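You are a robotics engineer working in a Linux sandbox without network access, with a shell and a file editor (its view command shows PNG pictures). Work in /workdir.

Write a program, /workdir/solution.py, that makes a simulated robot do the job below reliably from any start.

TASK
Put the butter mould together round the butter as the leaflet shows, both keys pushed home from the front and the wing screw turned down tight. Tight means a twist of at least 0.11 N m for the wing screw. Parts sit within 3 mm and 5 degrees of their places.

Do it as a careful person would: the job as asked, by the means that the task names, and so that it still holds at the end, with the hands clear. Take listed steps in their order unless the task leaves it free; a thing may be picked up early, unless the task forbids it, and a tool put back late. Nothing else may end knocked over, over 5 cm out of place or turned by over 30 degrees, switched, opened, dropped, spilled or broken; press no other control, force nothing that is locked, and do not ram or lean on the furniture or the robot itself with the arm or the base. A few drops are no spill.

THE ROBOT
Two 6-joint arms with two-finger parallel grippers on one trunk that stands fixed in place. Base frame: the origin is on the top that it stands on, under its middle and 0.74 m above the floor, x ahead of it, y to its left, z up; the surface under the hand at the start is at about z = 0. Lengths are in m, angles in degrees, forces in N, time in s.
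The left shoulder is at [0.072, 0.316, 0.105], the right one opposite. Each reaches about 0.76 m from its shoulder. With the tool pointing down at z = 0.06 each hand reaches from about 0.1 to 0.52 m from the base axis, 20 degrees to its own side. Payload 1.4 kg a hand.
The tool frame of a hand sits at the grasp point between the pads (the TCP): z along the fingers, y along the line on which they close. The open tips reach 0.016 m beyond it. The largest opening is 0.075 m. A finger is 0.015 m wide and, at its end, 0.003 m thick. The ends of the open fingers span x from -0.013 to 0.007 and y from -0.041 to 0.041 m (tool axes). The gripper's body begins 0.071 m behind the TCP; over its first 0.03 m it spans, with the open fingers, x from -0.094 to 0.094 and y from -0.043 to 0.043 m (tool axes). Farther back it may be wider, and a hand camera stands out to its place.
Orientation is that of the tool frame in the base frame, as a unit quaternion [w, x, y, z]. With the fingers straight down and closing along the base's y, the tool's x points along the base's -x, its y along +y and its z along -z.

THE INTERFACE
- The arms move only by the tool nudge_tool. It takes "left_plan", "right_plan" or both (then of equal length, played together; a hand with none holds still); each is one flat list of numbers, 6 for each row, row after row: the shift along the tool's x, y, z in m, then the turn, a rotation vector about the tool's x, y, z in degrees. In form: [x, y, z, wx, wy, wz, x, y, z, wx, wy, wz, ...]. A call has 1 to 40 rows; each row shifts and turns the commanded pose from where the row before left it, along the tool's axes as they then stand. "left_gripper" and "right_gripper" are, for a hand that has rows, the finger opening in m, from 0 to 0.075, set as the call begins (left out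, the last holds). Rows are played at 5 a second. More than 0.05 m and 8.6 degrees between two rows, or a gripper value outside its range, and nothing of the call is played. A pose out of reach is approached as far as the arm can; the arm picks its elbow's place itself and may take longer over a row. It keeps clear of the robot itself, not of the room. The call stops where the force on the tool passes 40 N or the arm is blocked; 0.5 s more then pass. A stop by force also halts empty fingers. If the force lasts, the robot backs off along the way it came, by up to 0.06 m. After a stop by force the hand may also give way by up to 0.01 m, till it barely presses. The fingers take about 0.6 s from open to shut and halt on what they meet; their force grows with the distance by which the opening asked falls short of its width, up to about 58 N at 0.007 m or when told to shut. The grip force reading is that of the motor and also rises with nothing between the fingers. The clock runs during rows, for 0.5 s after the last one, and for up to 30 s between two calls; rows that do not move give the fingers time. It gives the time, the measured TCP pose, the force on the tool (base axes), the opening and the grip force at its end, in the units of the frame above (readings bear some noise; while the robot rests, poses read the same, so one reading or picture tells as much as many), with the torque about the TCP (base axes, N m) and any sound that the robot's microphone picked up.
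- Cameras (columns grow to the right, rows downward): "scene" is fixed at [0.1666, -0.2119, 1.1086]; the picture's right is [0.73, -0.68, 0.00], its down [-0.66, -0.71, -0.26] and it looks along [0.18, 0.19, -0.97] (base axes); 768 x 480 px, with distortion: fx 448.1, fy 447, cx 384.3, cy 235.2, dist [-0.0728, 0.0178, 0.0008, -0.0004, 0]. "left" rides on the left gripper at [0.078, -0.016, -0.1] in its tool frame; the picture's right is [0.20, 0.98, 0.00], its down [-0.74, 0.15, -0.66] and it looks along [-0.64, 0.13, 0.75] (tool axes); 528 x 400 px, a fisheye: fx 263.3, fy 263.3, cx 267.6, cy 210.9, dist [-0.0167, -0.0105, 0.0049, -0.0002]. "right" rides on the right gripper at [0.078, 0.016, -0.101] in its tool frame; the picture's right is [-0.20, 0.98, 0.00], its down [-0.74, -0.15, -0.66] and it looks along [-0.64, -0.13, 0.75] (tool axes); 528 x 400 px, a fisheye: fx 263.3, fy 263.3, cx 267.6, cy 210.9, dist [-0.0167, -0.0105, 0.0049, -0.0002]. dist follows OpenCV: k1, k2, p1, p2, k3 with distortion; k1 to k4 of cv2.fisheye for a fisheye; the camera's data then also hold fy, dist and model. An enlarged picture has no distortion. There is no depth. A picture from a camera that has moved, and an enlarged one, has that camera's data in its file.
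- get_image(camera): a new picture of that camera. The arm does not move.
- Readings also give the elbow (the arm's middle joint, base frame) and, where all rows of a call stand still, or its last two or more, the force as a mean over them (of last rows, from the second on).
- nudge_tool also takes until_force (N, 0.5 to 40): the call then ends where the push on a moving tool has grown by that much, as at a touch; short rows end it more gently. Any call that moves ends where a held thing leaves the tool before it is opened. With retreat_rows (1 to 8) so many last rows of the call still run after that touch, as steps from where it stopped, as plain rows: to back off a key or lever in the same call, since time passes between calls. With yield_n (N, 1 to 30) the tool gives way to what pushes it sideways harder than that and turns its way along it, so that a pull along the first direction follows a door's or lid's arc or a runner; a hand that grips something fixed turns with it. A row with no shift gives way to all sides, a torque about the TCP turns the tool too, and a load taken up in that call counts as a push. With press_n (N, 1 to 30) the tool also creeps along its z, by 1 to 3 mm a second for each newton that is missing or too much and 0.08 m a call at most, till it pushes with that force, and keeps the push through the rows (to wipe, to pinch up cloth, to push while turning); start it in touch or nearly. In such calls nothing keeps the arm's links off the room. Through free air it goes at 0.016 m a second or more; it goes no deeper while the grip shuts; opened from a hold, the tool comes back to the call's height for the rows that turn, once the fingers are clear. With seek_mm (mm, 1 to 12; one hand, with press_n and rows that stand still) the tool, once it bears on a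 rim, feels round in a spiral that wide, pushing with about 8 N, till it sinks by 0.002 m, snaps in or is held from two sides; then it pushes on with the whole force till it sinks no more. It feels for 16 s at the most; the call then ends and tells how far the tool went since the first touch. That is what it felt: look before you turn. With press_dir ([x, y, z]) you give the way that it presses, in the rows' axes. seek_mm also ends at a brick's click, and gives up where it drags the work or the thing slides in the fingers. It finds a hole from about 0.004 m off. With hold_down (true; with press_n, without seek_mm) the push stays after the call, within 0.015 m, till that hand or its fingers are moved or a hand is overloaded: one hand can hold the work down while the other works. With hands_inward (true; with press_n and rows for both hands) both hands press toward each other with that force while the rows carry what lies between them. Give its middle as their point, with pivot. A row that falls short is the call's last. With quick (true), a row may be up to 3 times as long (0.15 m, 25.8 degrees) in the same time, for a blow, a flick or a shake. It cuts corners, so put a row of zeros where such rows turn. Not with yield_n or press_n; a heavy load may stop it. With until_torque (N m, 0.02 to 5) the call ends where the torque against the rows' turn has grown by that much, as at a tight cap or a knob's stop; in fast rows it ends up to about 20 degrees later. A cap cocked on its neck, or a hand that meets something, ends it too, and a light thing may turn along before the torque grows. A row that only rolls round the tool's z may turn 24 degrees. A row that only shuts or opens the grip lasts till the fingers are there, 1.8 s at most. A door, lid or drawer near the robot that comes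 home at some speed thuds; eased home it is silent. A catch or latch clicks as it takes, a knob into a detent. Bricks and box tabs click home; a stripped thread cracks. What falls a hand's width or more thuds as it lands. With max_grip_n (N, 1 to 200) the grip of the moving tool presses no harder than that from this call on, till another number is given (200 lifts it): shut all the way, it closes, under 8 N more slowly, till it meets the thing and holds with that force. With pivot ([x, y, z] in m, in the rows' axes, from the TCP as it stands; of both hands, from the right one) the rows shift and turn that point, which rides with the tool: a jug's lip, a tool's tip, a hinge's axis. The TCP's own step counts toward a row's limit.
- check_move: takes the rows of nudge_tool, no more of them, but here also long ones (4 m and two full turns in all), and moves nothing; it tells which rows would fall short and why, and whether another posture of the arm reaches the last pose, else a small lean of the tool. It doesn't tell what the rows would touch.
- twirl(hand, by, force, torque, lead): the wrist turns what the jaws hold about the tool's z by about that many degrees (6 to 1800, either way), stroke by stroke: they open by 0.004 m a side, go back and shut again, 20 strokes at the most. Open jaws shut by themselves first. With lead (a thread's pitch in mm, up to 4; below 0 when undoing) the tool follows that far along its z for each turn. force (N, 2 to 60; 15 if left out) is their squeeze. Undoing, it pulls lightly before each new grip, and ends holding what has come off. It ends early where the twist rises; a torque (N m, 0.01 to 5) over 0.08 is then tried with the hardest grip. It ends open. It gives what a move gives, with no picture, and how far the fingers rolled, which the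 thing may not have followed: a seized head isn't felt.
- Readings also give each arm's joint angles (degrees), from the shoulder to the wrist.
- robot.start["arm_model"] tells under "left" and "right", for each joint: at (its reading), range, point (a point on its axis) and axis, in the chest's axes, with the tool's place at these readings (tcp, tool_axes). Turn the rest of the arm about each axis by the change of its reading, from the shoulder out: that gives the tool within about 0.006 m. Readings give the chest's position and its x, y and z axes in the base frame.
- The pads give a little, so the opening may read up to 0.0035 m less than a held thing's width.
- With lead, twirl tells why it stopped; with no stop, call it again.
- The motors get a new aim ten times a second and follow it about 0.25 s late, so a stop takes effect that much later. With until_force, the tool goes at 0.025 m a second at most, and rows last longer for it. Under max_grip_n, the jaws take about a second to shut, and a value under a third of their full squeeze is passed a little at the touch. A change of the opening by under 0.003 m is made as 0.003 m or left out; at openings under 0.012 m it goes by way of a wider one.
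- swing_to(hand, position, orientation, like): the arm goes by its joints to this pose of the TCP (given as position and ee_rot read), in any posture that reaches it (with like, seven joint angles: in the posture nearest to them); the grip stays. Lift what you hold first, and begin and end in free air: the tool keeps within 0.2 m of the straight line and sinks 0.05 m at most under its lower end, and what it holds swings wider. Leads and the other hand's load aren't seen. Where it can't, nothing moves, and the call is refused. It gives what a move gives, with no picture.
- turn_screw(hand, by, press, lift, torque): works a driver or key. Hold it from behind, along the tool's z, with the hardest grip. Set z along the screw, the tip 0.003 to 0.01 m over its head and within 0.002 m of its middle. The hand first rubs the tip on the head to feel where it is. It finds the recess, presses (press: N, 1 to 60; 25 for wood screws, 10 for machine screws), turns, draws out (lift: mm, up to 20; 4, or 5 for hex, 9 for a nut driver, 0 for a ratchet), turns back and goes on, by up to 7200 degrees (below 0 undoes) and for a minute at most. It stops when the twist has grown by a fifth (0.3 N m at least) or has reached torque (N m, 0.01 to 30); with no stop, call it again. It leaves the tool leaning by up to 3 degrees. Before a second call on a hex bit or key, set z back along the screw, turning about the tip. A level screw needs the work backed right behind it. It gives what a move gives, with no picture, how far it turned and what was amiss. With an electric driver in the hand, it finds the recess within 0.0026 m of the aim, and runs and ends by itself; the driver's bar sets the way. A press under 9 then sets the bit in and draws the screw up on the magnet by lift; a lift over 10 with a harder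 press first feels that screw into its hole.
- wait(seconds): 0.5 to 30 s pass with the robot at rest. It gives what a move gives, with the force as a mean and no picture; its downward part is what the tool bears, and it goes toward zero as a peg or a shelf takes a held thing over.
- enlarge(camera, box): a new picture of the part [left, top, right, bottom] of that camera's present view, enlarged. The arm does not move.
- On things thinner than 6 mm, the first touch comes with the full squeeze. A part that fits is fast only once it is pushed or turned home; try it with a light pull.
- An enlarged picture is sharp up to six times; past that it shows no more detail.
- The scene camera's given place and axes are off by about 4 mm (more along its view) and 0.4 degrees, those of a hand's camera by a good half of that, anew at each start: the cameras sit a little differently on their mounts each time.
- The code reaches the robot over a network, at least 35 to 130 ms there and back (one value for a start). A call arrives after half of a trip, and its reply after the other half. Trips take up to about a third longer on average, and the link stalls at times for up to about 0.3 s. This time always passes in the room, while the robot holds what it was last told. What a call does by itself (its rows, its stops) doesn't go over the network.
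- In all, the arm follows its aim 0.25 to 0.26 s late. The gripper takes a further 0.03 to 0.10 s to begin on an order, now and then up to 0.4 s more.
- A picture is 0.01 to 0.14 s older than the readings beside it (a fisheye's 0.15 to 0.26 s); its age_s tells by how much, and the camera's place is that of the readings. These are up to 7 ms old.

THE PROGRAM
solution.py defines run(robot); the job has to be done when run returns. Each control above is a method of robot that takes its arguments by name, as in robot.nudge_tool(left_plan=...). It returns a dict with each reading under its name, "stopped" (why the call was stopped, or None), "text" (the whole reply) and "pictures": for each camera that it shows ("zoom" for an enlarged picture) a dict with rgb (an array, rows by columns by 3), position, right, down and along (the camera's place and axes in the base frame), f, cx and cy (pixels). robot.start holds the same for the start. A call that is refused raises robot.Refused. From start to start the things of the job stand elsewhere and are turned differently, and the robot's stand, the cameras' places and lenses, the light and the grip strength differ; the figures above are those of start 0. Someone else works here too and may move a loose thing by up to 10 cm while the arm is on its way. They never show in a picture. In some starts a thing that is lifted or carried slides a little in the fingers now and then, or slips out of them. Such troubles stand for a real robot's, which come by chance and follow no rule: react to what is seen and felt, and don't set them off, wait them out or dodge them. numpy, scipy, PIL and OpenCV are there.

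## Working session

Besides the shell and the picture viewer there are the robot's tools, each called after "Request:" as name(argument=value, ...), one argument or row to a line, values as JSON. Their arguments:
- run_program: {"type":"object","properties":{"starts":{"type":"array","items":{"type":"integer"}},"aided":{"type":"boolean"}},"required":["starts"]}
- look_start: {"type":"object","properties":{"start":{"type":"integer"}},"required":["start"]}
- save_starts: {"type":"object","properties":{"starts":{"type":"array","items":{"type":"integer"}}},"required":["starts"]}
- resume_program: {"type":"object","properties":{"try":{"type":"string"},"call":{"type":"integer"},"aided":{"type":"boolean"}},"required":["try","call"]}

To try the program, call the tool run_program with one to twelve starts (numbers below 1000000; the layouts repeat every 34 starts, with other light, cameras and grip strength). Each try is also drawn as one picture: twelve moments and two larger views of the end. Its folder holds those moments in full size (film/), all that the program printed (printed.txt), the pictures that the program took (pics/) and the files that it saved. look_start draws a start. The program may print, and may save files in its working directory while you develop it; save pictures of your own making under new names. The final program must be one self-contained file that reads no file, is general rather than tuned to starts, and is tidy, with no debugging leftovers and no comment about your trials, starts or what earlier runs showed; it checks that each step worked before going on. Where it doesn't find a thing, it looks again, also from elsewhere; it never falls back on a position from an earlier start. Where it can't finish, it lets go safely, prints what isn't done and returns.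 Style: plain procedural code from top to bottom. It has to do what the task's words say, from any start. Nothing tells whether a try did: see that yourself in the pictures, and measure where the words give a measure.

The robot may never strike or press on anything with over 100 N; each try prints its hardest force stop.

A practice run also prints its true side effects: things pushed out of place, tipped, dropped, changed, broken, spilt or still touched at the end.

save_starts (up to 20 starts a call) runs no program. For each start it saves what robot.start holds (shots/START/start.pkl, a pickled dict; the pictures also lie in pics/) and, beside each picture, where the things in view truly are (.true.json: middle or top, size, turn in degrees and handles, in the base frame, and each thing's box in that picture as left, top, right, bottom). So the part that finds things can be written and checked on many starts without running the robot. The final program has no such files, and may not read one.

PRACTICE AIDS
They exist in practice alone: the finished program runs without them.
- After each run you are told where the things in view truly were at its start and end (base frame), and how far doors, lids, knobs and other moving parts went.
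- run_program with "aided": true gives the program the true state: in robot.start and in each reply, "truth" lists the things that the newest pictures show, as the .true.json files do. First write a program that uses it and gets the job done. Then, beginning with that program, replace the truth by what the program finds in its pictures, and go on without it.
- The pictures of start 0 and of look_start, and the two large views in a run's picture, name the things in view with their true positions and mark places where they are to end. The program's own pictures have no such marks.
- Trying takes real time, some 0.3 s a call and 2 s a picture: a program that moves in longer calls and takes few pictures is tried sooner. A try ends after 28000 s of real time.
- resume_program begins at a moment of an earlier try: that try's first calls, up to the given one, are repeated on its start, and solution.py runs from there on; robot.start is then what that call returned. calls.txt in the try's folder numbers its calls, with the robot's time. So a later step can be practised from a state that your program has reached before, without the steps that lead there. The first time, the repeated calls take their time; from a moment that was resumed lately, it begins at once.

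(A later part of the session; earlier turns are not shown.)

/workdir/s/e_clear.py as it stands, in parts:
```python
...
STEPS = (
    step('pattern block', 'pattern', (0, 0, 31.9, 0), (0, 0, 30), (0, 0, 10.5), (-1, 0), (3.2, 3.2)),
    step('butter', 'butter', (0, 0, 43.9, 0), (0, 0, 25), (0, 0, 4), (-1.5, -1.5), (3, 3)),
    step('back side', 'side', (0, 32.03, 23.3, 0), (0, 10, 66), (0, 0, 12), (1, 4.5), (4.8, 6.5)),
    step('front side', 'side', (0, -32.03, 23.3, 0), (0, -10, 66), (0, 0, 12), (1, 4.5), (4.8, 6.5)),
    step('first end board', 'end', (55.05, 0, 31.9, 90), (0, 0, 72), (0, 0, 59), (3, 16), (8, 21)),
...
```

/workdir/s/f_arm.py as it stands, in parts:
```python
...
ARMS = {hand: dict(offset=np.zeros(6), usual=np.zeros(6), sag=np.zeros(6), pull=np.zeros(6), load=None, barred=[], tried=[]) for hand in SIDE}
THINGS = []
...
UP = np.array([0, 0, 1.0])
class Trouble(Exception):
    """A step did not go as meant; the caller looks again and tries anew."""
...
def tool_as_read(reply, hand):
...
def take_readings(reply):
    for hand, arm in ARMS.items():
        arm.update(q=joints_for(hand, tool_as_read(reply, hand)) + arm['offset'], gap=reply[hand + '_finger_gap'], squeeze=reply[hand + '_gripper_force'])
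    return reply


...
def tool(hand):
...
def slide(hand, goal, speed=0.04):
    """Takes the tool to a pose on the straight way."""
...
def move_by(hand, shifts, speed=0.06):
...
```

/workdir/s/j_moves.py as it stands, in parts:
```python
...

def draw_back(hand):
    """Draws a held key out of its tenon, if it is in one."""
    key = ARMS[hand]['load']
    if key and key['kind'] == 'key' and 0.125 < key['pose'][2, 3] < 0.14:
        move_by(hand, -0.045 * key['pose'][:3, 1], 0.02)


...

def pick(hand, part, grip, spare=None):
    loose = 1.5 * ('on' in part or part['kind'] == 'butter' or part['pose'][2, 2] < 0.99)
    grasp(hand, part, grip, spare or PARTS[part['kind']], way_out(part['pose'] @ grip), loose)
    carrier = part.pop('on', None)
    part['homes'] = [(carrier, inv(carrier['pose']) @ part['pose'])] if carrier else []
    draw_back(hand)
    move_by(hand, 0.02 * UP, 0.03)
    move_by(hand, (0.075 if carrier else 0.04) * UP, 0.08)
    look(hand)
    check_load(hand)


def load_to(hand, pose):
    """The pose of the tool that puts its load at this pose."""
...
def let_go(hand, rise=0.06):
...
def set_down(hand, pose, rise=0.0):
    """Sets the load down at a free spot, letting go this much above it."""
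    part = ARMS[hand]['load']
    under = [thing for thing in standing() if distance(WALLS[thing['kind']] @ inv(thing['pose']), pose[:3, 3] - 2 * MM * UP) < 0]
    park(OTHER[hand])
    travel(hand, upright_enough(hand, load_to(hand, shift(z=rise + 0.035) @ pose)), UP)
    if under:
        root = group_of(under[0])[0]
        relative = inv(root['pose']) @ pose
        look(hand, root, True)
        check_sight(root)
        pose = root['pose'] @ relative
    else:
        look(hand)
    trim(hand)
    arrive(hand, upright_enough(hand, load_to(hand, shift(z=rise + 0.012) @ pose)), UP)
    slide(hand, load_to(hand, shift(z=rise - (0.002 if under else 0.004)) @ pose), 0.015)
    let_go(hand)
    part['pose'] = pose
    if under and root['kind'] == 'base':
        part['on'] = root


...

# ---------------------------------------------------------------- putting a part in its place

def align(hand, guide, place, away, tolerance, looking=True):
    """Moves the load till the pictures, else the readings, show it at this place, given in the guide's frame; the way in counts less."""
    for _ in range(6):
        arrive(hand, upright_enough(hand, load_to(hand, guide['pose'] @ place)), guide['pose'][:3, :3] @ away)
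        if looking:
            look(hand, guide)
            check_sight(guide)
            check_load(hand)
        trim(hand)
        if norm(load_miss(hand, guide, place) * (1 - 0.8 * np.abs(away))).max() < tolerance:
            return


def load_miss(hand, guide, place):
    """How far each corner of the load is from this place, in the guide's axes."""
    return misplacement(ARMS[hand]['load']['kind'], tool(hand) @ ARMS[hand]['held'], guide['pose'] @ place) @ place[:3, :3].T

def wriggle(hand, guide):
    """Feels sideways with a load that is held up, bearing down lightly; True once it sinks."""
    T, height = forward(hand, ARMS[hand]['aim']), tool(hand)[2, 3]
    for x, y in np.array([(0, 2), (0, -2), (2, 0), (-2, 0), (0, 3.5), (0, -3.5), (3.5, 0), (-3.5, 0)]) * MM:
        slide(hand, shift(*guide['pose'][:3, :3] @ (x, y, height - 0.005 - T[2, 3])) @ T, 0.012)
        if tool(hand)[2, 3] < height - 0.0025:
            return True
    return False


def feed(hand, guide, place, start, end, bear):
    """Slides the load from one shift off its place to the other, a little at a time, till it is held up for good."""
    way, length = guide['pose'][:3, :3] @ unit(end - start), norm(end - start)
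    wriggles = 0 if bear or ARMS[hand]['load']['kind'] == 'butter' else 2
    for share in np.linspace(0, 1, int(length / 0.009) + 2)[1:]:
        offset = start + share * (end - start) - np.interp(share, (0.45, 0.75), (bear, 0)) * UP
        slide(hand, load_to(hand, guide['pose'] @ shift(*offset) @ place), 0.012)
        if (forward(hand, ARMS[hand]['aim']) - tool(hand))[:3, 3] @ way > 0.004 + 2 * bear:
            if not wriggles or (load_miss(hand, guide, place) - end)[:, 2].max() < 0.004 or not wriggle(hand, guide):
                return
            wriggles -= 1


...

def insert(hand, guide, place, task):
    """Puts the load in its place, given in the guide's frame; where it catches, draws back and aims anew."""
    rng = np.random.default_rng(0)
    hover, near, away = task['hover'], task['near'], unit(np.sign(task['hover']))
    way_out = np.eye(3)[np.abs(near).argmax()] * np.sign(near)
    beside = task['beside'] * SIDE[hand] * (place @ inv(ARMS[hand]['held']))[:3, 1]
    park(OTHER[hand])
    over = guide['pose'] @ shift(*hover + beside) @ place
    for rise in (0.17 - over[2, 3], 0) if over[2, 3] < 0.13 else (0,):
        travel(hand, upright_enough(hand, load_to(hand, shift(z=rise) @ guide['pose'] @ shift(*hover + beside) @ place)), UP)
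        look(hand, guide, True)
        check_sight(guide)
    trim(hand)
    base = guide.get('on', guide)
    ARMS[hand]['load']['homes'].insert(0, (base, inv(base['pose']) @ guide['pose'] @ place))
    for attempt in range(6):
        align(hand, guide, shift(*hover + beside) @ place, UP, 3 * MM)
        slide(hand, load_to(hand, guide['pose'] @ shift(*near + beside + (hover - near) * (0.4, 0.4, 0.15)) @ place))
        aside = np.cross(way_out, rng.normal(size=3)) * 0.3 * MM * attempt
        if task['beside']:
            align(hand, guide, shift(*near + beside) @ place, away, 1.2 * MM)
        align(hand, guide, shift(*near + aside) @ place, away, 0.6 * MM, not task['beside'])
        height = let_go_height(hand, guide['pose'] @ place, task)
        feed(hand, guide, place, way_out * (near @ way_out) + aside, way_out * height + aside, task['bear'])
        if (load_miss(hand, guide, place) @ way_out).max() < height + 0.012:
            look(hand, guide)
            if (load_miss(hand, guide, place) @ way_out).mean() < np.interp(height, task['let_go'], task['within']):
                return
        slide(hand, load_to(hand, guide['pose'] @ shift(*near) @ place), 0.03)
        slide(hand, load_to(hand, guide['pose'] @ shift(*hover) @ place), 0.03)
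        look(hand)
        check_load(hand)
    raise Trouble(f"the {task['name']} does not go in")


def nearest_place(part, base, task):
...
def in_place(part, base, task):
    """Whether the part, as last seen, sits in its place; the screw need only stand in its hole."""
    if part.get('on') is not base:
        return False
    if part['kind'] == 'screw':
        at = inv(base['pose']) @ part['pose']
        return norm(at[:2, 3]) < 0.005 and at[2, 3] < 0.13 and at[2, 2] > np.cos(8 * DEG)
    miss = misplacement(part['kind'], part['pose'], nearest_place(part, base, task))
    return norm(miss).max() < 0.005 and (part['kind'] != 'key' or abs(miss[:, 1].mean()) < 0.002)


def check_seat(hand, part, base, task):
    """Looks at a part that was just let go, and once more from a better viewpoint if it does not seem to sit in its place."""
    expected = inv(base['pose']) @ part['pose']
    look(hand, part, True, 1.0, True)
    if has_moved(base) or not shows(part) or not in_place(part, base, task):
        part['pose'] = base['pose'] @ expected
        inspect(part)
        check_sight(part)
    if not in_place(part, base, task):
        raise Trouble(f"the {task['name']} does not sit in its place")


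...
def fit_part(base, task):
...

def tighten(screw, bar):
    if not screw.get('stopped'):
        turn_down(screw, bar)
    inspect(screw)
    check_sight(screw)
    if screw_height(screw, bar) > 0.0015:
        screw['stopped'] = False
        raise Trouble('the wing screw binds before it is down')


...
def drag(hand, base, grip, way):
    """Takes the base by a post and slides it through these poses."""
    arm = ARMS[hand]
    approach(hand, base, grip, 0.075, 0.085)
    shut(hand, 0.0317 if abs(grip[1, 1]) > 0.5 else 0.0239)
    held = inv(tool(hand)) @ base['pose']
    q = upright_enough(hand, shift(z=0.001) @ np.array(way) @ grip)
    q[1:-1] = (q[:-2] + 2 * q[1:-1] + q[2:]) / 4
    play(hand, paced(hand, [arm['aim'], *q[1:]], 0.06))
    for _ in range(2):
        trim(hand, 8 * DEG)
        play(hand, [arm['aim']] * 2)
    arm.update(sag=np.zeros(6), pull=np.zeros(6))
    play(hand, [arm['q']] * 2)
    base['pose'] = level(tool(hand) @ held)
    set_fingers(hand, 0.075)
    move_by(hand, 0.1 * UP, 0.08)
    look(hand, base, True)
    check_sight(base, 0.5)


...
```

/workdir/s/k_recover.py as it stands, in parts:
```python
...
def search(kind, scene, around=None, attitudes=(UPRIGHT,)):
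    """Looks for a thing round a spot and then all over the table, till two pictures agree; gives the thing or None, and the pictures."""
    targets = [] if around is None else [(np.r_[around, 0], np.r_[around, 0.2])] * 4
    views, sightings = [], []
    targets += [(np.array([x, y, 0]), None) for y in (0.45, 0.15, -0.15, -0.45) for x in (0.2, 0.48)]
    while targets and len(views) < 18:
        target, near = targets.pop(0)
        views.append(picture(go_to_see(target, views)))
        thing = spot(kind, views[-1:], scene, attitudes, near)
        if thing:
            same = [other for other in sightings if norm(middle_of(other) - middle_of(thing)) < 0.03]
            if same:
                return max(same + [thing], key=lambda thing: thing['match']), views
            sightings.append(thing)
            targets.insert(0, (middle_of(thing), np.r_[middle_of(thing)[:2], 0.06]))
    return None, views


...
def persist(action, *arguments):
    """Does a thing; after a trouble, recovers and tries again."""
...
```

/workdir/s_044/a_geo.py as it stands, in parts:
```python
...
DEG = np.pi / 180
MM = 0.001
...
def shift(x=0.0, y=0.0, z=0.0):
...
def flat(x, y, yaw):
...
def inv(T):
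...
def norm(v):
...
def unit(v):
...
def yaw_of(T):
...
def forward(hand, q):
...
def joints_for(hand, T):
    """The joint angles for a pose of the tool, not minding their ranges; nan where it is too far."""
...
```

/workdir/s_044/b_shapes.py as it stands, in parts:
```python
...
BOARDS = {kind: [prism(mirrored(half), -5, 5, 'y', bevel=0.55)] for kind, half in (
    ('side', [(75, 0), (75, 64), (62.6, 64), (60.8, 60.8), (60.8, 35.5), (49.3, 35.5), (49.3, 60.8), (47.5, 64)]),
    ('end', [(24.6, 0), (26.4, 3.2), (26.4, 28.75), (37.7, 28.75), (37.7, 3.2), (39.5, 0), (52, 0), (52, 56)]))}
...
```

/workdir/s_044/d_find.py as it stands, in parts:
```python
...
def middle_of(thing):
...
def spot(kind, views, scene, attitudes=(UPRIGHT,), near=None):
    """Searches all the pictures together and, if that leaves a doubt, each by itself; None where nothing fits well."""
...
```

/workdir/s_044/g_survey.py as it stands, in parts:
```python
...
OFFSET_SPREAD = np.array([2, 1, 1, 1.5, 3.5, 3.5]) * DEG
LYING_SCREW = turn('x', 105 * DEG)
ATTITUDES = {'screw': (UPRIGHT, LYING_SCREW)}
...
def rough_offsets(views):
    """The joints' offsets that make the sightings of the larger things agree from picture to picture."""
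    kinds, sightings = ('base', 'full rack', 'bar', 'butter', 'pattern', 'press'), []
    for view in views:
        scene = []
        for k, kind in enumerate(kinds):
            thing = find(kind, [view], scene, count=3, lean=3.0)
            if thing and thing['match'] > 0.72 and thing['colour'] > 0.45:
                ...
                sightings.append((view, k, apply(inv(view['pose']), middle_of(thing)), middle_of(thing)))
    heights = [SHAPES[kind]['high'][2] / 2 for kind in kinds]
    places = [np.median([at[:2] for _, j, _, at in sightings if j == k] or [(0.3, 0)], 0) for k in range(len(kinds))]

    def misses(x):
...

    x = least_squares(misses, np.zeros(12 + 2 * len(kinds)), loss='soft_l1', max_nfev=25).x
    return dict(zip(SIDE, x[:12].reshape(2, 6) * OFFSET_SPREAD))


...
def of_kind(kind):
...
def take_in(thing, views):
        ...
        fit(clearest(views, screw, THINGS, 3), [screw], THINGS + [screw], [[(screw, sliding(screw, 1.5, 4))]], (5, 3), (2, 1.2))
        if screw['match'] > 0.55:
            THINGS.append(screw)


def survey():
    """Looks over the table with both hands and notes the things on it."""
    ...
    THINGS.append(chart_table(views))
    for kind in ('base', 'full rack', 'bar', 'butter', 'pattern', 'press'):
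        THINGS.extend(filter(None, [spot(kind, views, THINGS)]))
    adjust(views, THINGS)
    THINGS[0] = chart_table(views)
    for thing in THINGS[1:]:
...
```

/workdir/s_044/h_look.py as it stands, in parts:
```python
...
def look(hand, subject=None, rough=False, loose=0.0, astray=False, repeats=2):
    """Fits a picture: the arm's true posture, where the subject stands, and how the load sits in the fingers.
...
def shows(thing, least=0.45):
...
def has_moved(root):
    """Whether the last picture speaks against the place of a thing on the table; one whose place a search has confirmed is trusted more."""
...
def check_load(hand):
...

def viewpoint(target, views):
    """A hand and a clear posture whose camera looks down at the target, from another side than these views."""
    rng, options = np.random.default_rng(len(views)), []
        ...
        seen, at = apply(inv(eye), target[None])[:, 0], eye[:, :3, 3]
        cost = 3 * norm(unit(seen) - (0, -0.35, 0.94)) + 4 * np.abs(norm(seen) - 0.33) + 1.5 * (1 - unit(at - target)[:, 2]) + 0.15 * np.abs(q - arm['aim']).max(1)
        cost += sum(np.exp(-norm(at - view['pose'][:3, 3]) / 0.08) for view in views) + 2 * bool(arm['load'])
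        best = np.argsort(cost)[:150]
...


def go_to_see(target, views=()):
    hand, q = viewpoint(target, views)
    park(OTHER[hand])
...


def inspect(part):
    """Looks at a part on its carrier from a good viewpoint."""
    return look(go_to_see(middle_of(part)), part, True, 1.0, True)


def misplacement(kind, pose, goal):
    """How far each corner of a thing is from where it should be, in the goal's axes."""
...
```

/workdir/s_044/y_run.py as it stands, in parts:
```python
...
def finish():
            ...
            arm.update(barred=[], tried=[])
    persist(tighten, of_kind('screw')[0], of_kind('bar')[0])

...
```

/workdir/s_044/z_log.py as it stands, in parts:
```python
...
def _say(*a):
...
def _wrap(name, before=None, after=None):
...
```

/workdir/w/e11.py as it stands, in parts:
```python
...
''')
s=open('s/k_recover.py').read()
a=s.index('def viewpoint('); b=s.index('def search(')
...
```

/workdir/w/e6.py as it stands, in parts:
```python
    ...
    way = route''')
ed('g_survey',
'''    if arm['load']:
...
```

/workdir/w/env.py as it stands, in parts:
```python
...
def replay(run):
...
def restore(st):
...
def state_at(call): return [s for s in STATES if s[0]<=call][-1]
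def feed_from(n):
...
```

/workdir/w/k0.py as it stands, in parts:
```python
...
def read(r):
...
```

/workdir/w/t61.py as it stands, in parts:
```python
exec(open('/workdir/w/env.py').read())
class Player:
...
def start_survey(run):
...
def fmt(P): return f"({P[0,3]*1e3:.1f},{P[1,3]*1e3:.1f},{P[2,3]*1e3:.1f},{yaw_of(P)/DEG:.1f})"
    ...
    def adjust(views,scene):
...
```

```bash
cd /workdir; cat > /tmp/e2.py <<'E'
import sys; sys.path.insert(0,'w'); from ed import ed
ed('f_arm',
'''        arm.update(q=joints_for(hand, tool_as_read(reply, hand)) + arm['offset'], gap=reply[hand + '_finger_gap'], squeeze=reply[hand + '_gripper_force'])
''','''        arm.update(q=joints_for(hand, tool_as_read(reply, hand)) + arm['offset'], force=np.array(reply[hand + '_wrist_force']),
                   gap=reply[hand + '_finger_gap'], squeeze=reply[hand + '_gripper_force'])
''')
ed('g_survey',
'''    for kind in ('base', 'full rack', 'bar', 'butter', 'pattern', 'press'):
        THINGS.extend(filter(None, [spot(kind, views, THINGS)]))
    adjust(views, THINGS)
''','''    for _ in range(2):
        for kind in [kind for kind in LARGER if not of_kind(kind)]:
            THINGS.extend(filter(None, [spot(kind, views, THINGS)]))
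        adjust(views, THINGS)
        THINGS[1:] = [thing for thing in THINGS[1:] if shows(thing, 0.55)]
        if all(of_kind(kind) for kind in LARGER):
            break
''',
"    kinds, sightings = ('base', 'full rack', 'bar', 'butter', 'pattern', 'press'), []\n","    sightings = []\n",
"for k, kind in enumerate(kinds):","for k, kind in enumerate(LARGER):",
"/ 2 for kind in kinds]","/ 2 for kind in LARGER]",
"for k in range(len(kinds))]","for k in range(len(LARGER))]",
"np.zeros(12 + 2 * len(kinds))","np.zeros(12 + 2 * len(LARGER))",
"LYING_SCREW = turn","LARGER = ('base', 'full rack', 'bar', 'butter', 'pattern', 'press')\nLYING_SCREW = turn",
"if screw['match'] > 0.55:","if screw['match'] > 0.62:")
ed('h_look',
'''def viewpoint(target, views):
    """A hand and a clear posture whose camera looks down at the target, from another side than these views."""''',
'''def viewpoint(target, views, sides):
    """A hand and a clear posture whose camera looks at the target from one of these sides, and from elsewhere than these views."""''',
"1.5 * (1 - unit(at - target)[:, 2]) + 0.15 * np.abs(q - arm['aim']).max(1)","2 * (1 - (unit(at - target) @ np.transpose(sides)).max(1))",
"        cost += sum(np.exp(-norm(at - view['pose'][:3, 3]) / 0.08) for view in views) + 2 * bool(arm['load'])",
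"        cost += sum(np.exp(-norm(at - view['pose'][:3, 3]) / 0.08) for view in views) + 2 * bool(arm['load']) + 0.15 * np.abs(q - arm['aim']).max(1)",
'''def go_to_see(target, views=()):
    hand, q = viewpoint(target, views)''','''def go_to_see(target, views=(), sides=(UP,)):
    hand, q = viewpoint(target, views, sides)''',
'''    """Looks at a part on its carrier from a good viewpoint."""
    return look(go_to_see(middle_of(part)), part, True, 1.0, True)''',
'''    """Looks at a part on its carrier from a good viewpoint: a board from its broad side, which shows a raised end."""
    sides = unit(UP + np.outer((0.9, -0.9), part['pose'][:3, 1]) * (part['kind'] in BOARDS))
    return look(go_to_see(middle_of(part), (), sides), part, True, 1.0, True)''')
ed('j_moves',
'''def pick(hand, part, grip, spare=None):''','''def draw_out(hand, goal):
    """Draws the load out of a seat, to this pose of the tool; leaves it there if it is stuck fast."""
    part, seat = ARMS[hand]['load'], tool(hand)
    slide(hand, goal, 0.03)
    lag = (goal - tool(hand))[:3, 3]
    if norm(lag) > 0.012 and ARMS[hand]['force'] @ unit(lag) < -11:
        slide(hand, seat, 0.03)
        let_go(hand)
        part['lost'] = True
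        raise Trouble(f"the {part['kind']} is stuck")


def pick(hand, part, grip, spare=None):''',
'''    draw_back(hand)
    move_by(hand, 0.02 * UP, 0.03)
    move_by(hand, (0.075''','''    draw_back(hand)
    draw_out(hand, shift(z=0.02) @ forward(hand, ARMS[hand]['aim']))
    move_by(hand, (0.075''',
'''    """Feels sideways with a load that is held up, bearing down lightly; True once it sinks."""
    T, height = forward(hand, ARMS[hand]['aim']), tool(hand)[2, 3]
    for x, y in np.array([(0, 2), (0, -2), (2, 0), (-2, 0), (0, 3.5), (0, -3.5), (3.5, 0), (-3.5, 0)]) * MM:
        slide(hand, shift(*guide['pose'][:3, :3] @ (x, y, height - 0.005 - T[2, 3])) @ T, 0.012)
''','''    """Feels sideways and round with a load that is held up, bearing down lightly; True once it sinks."""
    T, height = forward(hand, ARMS[hand]['aim']), tool(hand)[2, 3]
    about = flat(*(T @ ARMS[hand]['held'])[:2, 3], yaw_of(guide['pose']))
    for size, (x, y, yaw), sign in product((1, 1.75), ((0, 2 * MM, 0), (2 * MM, 0, 0), (0, 0, 1.5 * DEG)), (1, -1)):
        slide(hand, shift(z=height - 0.005 - T[2, 3]) @ about @ flat(*np.multiply((x, y, yaw), size * sign)) @ inv(about) @ T, 0.012)
''',
'''        slide(hand, load_to(hand, guide['pose'] @ shift(*offset) @ place), 0.012)
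        if (forward(hand, ARMS[hand]['aim']) - tool(hand))[:3, 3] @ way > 0.004 + 2 * bear:
''','''        before = tool(hand)
        slide(hand, load_to(hand, guide['pose'] @ shift(*offset) @ place), 0.012)
        lag, progress = (forward(hand, ARMS[hand]['aim']) - tool(hand))[:3, 3] @ way, (tool(hand) - before)[:3, 3] @ way
        if lag > 0.004 + bear * (2 if progress < 0.0025 else 4.5):
''',
'''def insert(hand, guide, place, task):
    """Puts the load in its place, given in the guide's frame; where it catches, draws back and aims anew."""
    rng = np.random.default_rng(0)
    hover''','''def snug_up(hand):
    """Draws a side toward the end by which it is held, so that its far end cannot stay on the groove's rim."""
    move_by(hand, 0.035 * (tool(hand) - tool(hand) @ ARMS[hand]['held'])[:3, 3] * (1, 1, 0), 0.012)


def insert(hand, guide, place, task):
    """Puts the load in its place, given in the guide's frame; where it catches, draws back and aims anew, a little aside."""
    arm = ARMS[hand]
    hover''',
"(place @ inv(ARMS[hand]['held']))[:3, 1]","(place @ inv(arm['held']))[:3, 1]",
"    ARMS[hand]['load']['homes'].insert(0,","    arm['load']['homes'].insert(0,",
'''    for attempt in range(6):
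        align(hand, guide, shift(*hover + beside) @ place, UP, 3 * MM)''','''    for aside in ASIDES - np.outer(ASIDES @ way_out, way_out):
        align(hand, guide, shift(*hover + beside) @ place, UP, 3 * MM)''',
"        aside = np.cross(way_out, rng.normal(size=3)) * 0.3 * MM * attempt\n","",
'''        if (load_miss(hand, guide, place) @ way_out).max() < height + 0.012:
            look(hand, guide)
            if (load_miss(hand, guide, place) @ way_out).mean() < np.interp(height, task['let_go'], task['within']):
                return
        slide(hand, load_to(hand, guide['pose'] @ shift(*near) @ place), 0.03)
        slide(hand, load_to(hand, guide['pose'] @ shift(*hover) @ place), 0.03)
        look(hand)
        check_load(hand)
    raise''','''        look(hand, guide)
        short = load_miss(hand, guide, place) @ way_out
        if short.max() < height + 0.012 and short.mean() < np.interp(height, task['let_go'], task['within']):
            return
        for station in (way_out * short.mean(), near, hover):
            draw_out(hand, load_to(hand, guide['pose'] @ shift(*station) @ place))
        look(hand)
        check_load(hand)
    arm['tried'].append(joints_for(hand, load_to(hand, guide['pose'] @ place)))
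    arm['load']['doubts'] = sum(np.abs(q - arm['tried'][-1]).max() < 12 * DEG for q in arm['tried'])
    raise''',
'''# ---------------------------------------------------------------- putting a part in its place

''','''# ---------------------------------------------------------------- putting a part in its place

ASIDES = np.array([(0, 0, 0), (0, 0.5, 2), (1.2, -0.5, 1), (-1.2, 0.8, 1), (2, 0, 2.5), (-2, -0.8, 0)]) * MM


''',
"at[2, 3] < 0.13 and","at[2, 3] < 0.1245 and",
'''    """Looks at a part that was just let go, and once more from a better viewpoint if it does not seem to sit in its place."""
    expected = inv(base['pose']) @ part['pose']
    look(hand, part, True, 1.0, True)
    if has_moved(base) or not shows(part) or not in_place(part, base, task):
''','''    """Looks at a part that was just let go; at a board, or at one that does not seem to sit in its place, also from a better viewpoint."""
    expected = inv(base['pose']) @ part['pose']
    look(hand, part, True, 1.0, True)
    if part['kind'] in BOARDS or has_moved(base) or not shows(part) or not in_place(part, base, task):
''',
'''        let_go(hand)
        part.update(on=base, pose''','''        if part['kind'] == 'side':
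            snug_up(hand)
        let_go(hand)
        part.update(on=base, pose''',
'''def tighten(screw, bar):
    if not screw''','''def tighten(base, screw, bar):
    if not in_place(screw, base, STEPS[-1]):
        screw.pop('task', None)
        fit_part(base, STEPS[-1])
    if not screw''')
ed('k_recover' if False else 'y_run' if "persist(tighten" in open('s/y_run.py').read() else 'k_recover',"persist(tighten, of_kind('screw')[0]","persist(tighten, base, of_kind('screw')[0]")
E
python3 /tmp/e2.py; ./mk; cat w/t61.py; cat > w/t67.py <<'E'
exec(open('/workdir/w/env.py').read())
for a in sys.argv[1:]:
    run,c,name=a.split(':'); replay(run)
    n,before,k,hand,aa,kw,after=state_at(int(c)); restore(after); feed_from(n)
    part=[t for t in THINGS if t.get('task')==name][0]; base=part['on']
    look(hand,part,True,1.0,True)
    task=[t for t in STEPS if t['name']==name][0]
    print(a,round(part['match'],2),part['edges'],round(base['match'],2),in_place(part,base,task),misplacement(part['kind'],part['pose'],nearest_place(part,base,task))[:,2]/MM)
E
python3 w/t67.py "044_start50:427:front side" "044_start50:286:front side" "044_start50:296:front side" "044_start50:339:front side" "044_start50:446:front side" "044_start50:427:back side" "044_start52:552:back side" "044_start52:556:back side"
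```

```text
exec(open('/workdir/w/env.py').read())
class Player:
    Refused=KeyError
    def __init__(s,log): s.log=log; s.start=log[0][2]; s.k=0
    def __getattr__(s,name):
        def call(**kw):
            s.k+=1; assert s.log[s.k][0]==name,(s.k,name,s.log[s.k][0]); return copy.deepcopy(s.log[s.k][2])
        return call
def start_survey(run):
    log=load(run); THINGS.clear()
    for h in SIDE: ARMS[h].clear(); ARMS[h].update(offset=np.zeros(6), usual=np.zeros(6), sag=np.zeros(6), pull=np.zeros(6), load=None, barred=[], tried=[])
    begin(Player(log))
def fmt(P): return f"({P[0,3]*1e3:.1f},{P[1,3]*1e3:.1f},{P[2,3]*1e3:.1f},{yaw_of(P)/DEG:.1f})"
if __name__=='__main__' and len(sys.argv)>1:
    _find=find
    def find(kind,views,*a,**k):
        t=_find(kind,views,*a,**k)
        if kind=='full rack': print(' find',len(views),k.get('lean'),t and (fmt(t['pose']),round(t['match'],2),t['edges'],round(t['colour'],2)))
        return t
    _adj=adjust
    def adjust(views,scene):
        global V; V=views; _adj(views,scene)
    start_survey(sys.argv[1]); survey()
    print(*[t['kind']+fmt(t['pose'])+f"{t.get('match',0):.2f}" for t in THINGS])
    sheet([overlay(v,THINGS[1:],THINGS) for v in V[:4]],'w/a.png',2,None)
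044_start50:427:front side 0.74 181 0.78 False [-1.04 -1.09 -0.99 -1.04  4.68  4.63  4.73  4.68]
044_start50:286:front side 0.69 347 0.76 False [14.74 13.92 13.17 12.35 18.65 17.83 17.07 16.25]
044_start50:296:front side 0.61 279 0.76 True [0.06 0.06 0.1  0.1  0.06 0.06 0.1  0.1 ]
044_start50:339:front side 0.63 275 0.71 True [0.16 0.16 0.21 0.21 1.23 1.23 1.28 1.28]
044_start50:446:front side 0.75 439 0.68 False [ 0.08  0.01  0.01 -0.06  7.37  7.3   7.3   7.22]
044_start50:427:back side 0.87 296 0.73 True [-0.4  -0.4  -0.39 -0.39  0.44  0.44  0.45  0.45]
044_start52:552:back side 0.66 220 0.76 True [-1.23 -1.24 -1.27 -1.29  2.15  2.13  2.1   2.09]
044_start52:556:back side 0.74 391 0.67 False [ 0.06 -0.05  0.2   0.08  8.71  8.6   8.85  8.73]
```

```bash
cd /workdir; python3 - <<'E'
import sys; sys.path.insert(0,'w'); from ed import ed
ed('z_log',"_falls = []\n","""def _seat(r, hand, part, base, task):
    if part['kind'] != 'screw': _say('  seat', np.abs(misplacement(part['kind'], part['pose'], nearest_place(part, base, task))).max(0) / MM)
_wrap('check_seat', None, _seat); _wrap('draw_out'); _wrap('snug_up', None, lambda r, hand: _say('  snug', ARMS[hand]['force']))
_falls = []
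""", "_say('  gap', round(ARMS[hand]['gap'] / MM, 1))", "_say('  gap', round(ARMS[hand]['gap'] / MM, 1), ARMS[hand]['squeeze'])")
ed('j_moves',"""    return norm(miss).max() < 0.005 and (part['kind'] != 'key' or abs(miss[:, 1].mean()) < 0.002)""",
"""    raised, drawn = part['kind'] in BOARDS and miss[:, 2].max() > 0.0035, part['kind'] == 'key' and abs(miss[:, 1].mean()) > 0.002
    return norm(miss).max() < 0.005 and not raised and not drawn""")
E
./mk; python3 - <<'E'
exec(open('/workdir/w/t61.py').read().split("if __name__")[0])
for run in ('044_start55','044_start53'):
    start_survey(run)
    t=time.time()
    try: survey()
    except Exception as e: print(repr(e))
    print(run,round(time.time()-t),*[t['kind']+fmt(t['pose'])+f"{t.get('match',0):.2f}" for t in THINGS])
E
grep survey runs/044_start55/trace.txt | cut -c1-700
```

```text
044_start55 13 leaflet(722.0,-75.0,0.0,-91.0)0.00 base(434.2,200.8,0.0,178.4)0.85 rack(364.8,547.3,0.0,-107.8)0.83 bar(570.9,371.1,0.0,177.6)0.79 butter(413.2,13.3,5.0,89.9)0.66 pattern(199.0,315.3,0.0,-120.7)0.85 press(540.2,61.8,0.0,-144.2)0.82 end(287.3,572.2,5.0,-107.8)0.00 end(325.4,560.0,5.0,-107.8)0.00 side(363.5,547.7,5.0,-107.8)0.00 side(401.6,535.5,5.0,-107.8)0.00 screw(441.3,522.3,5.0,-107.5)0.84 slab(412.5,12.7,0.0,89.6)0.94 key(312.9,44.1,0.0,78.5)0.82 key(343.6,-153.7,0.0,99.8)0.75
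044_start53 11 leaflet(714.0,-120.0,0.0,-87.0)0.00 base(468.6,205.5,0.0,4.8)0.84 rack(411.2,443.0,0.0,-115.7)0.80 bar(182.9,7.8,0.0,-127.8)0.84 butter(422.3,-132.1,5.0,-90.2)0.69 pattern(500.1,-71.9,0.0,94.2)0.88 press(484.2,-234.1,0.0,171.0)0.83 end(337.9,478.3,5.0,-115.7)0.00 end(373.9,460.9,5.0,-115.7)0.00 side(410.0,443.5,5.0,-115.7)0.00 side(446.1,426.2,5.0,-115.7)0.00 screw(483.2,408.0,5.0,-116.3)0.85 slab(411.5,-80.9,0.0,86.6)0.94 key(373.9,-219.9,0.0,118.8)0.85 key(253.7,-234.1,0.0,178.4)0.82
  38 survey leaflet(722.0,-60.0,0.0,-87.0)0.00 base(432.1,203.8,0.0,178.7)0.85 rack(381.8,570.6,0.0,64.3)0.39 bar(567.8,374.9,0.0,177.9)0.82 butter(411.7,15.2,5.0,-90.4)0.76 pattern(195.8,317.1,0.0,59.8)0.85 press(539.0,65.2,0.0,-144.0)0.82 end(455.1,535.2,5.0,64.3)0.00 end(419.1,552.6,5.0,64.3)0.00 side(382.9,570.0,5.0,64.3)0.00 side(346.9,587.4,5.0,64.3)0.00 screw(309.8,605.2,5.0,66.7)0.57 slab(411.7,15.2,0.0,-90.4)0.00 key(339.3,-154.7,0.0,101.0)0.76 key(311.5,46.5,0.0,78.5)0.83 [-0.55 -0.79 -0.59 -1.35 -0.49  2.34] [ 0.01  0.03 -0.2  -0.49  0.57 -2.21]
```

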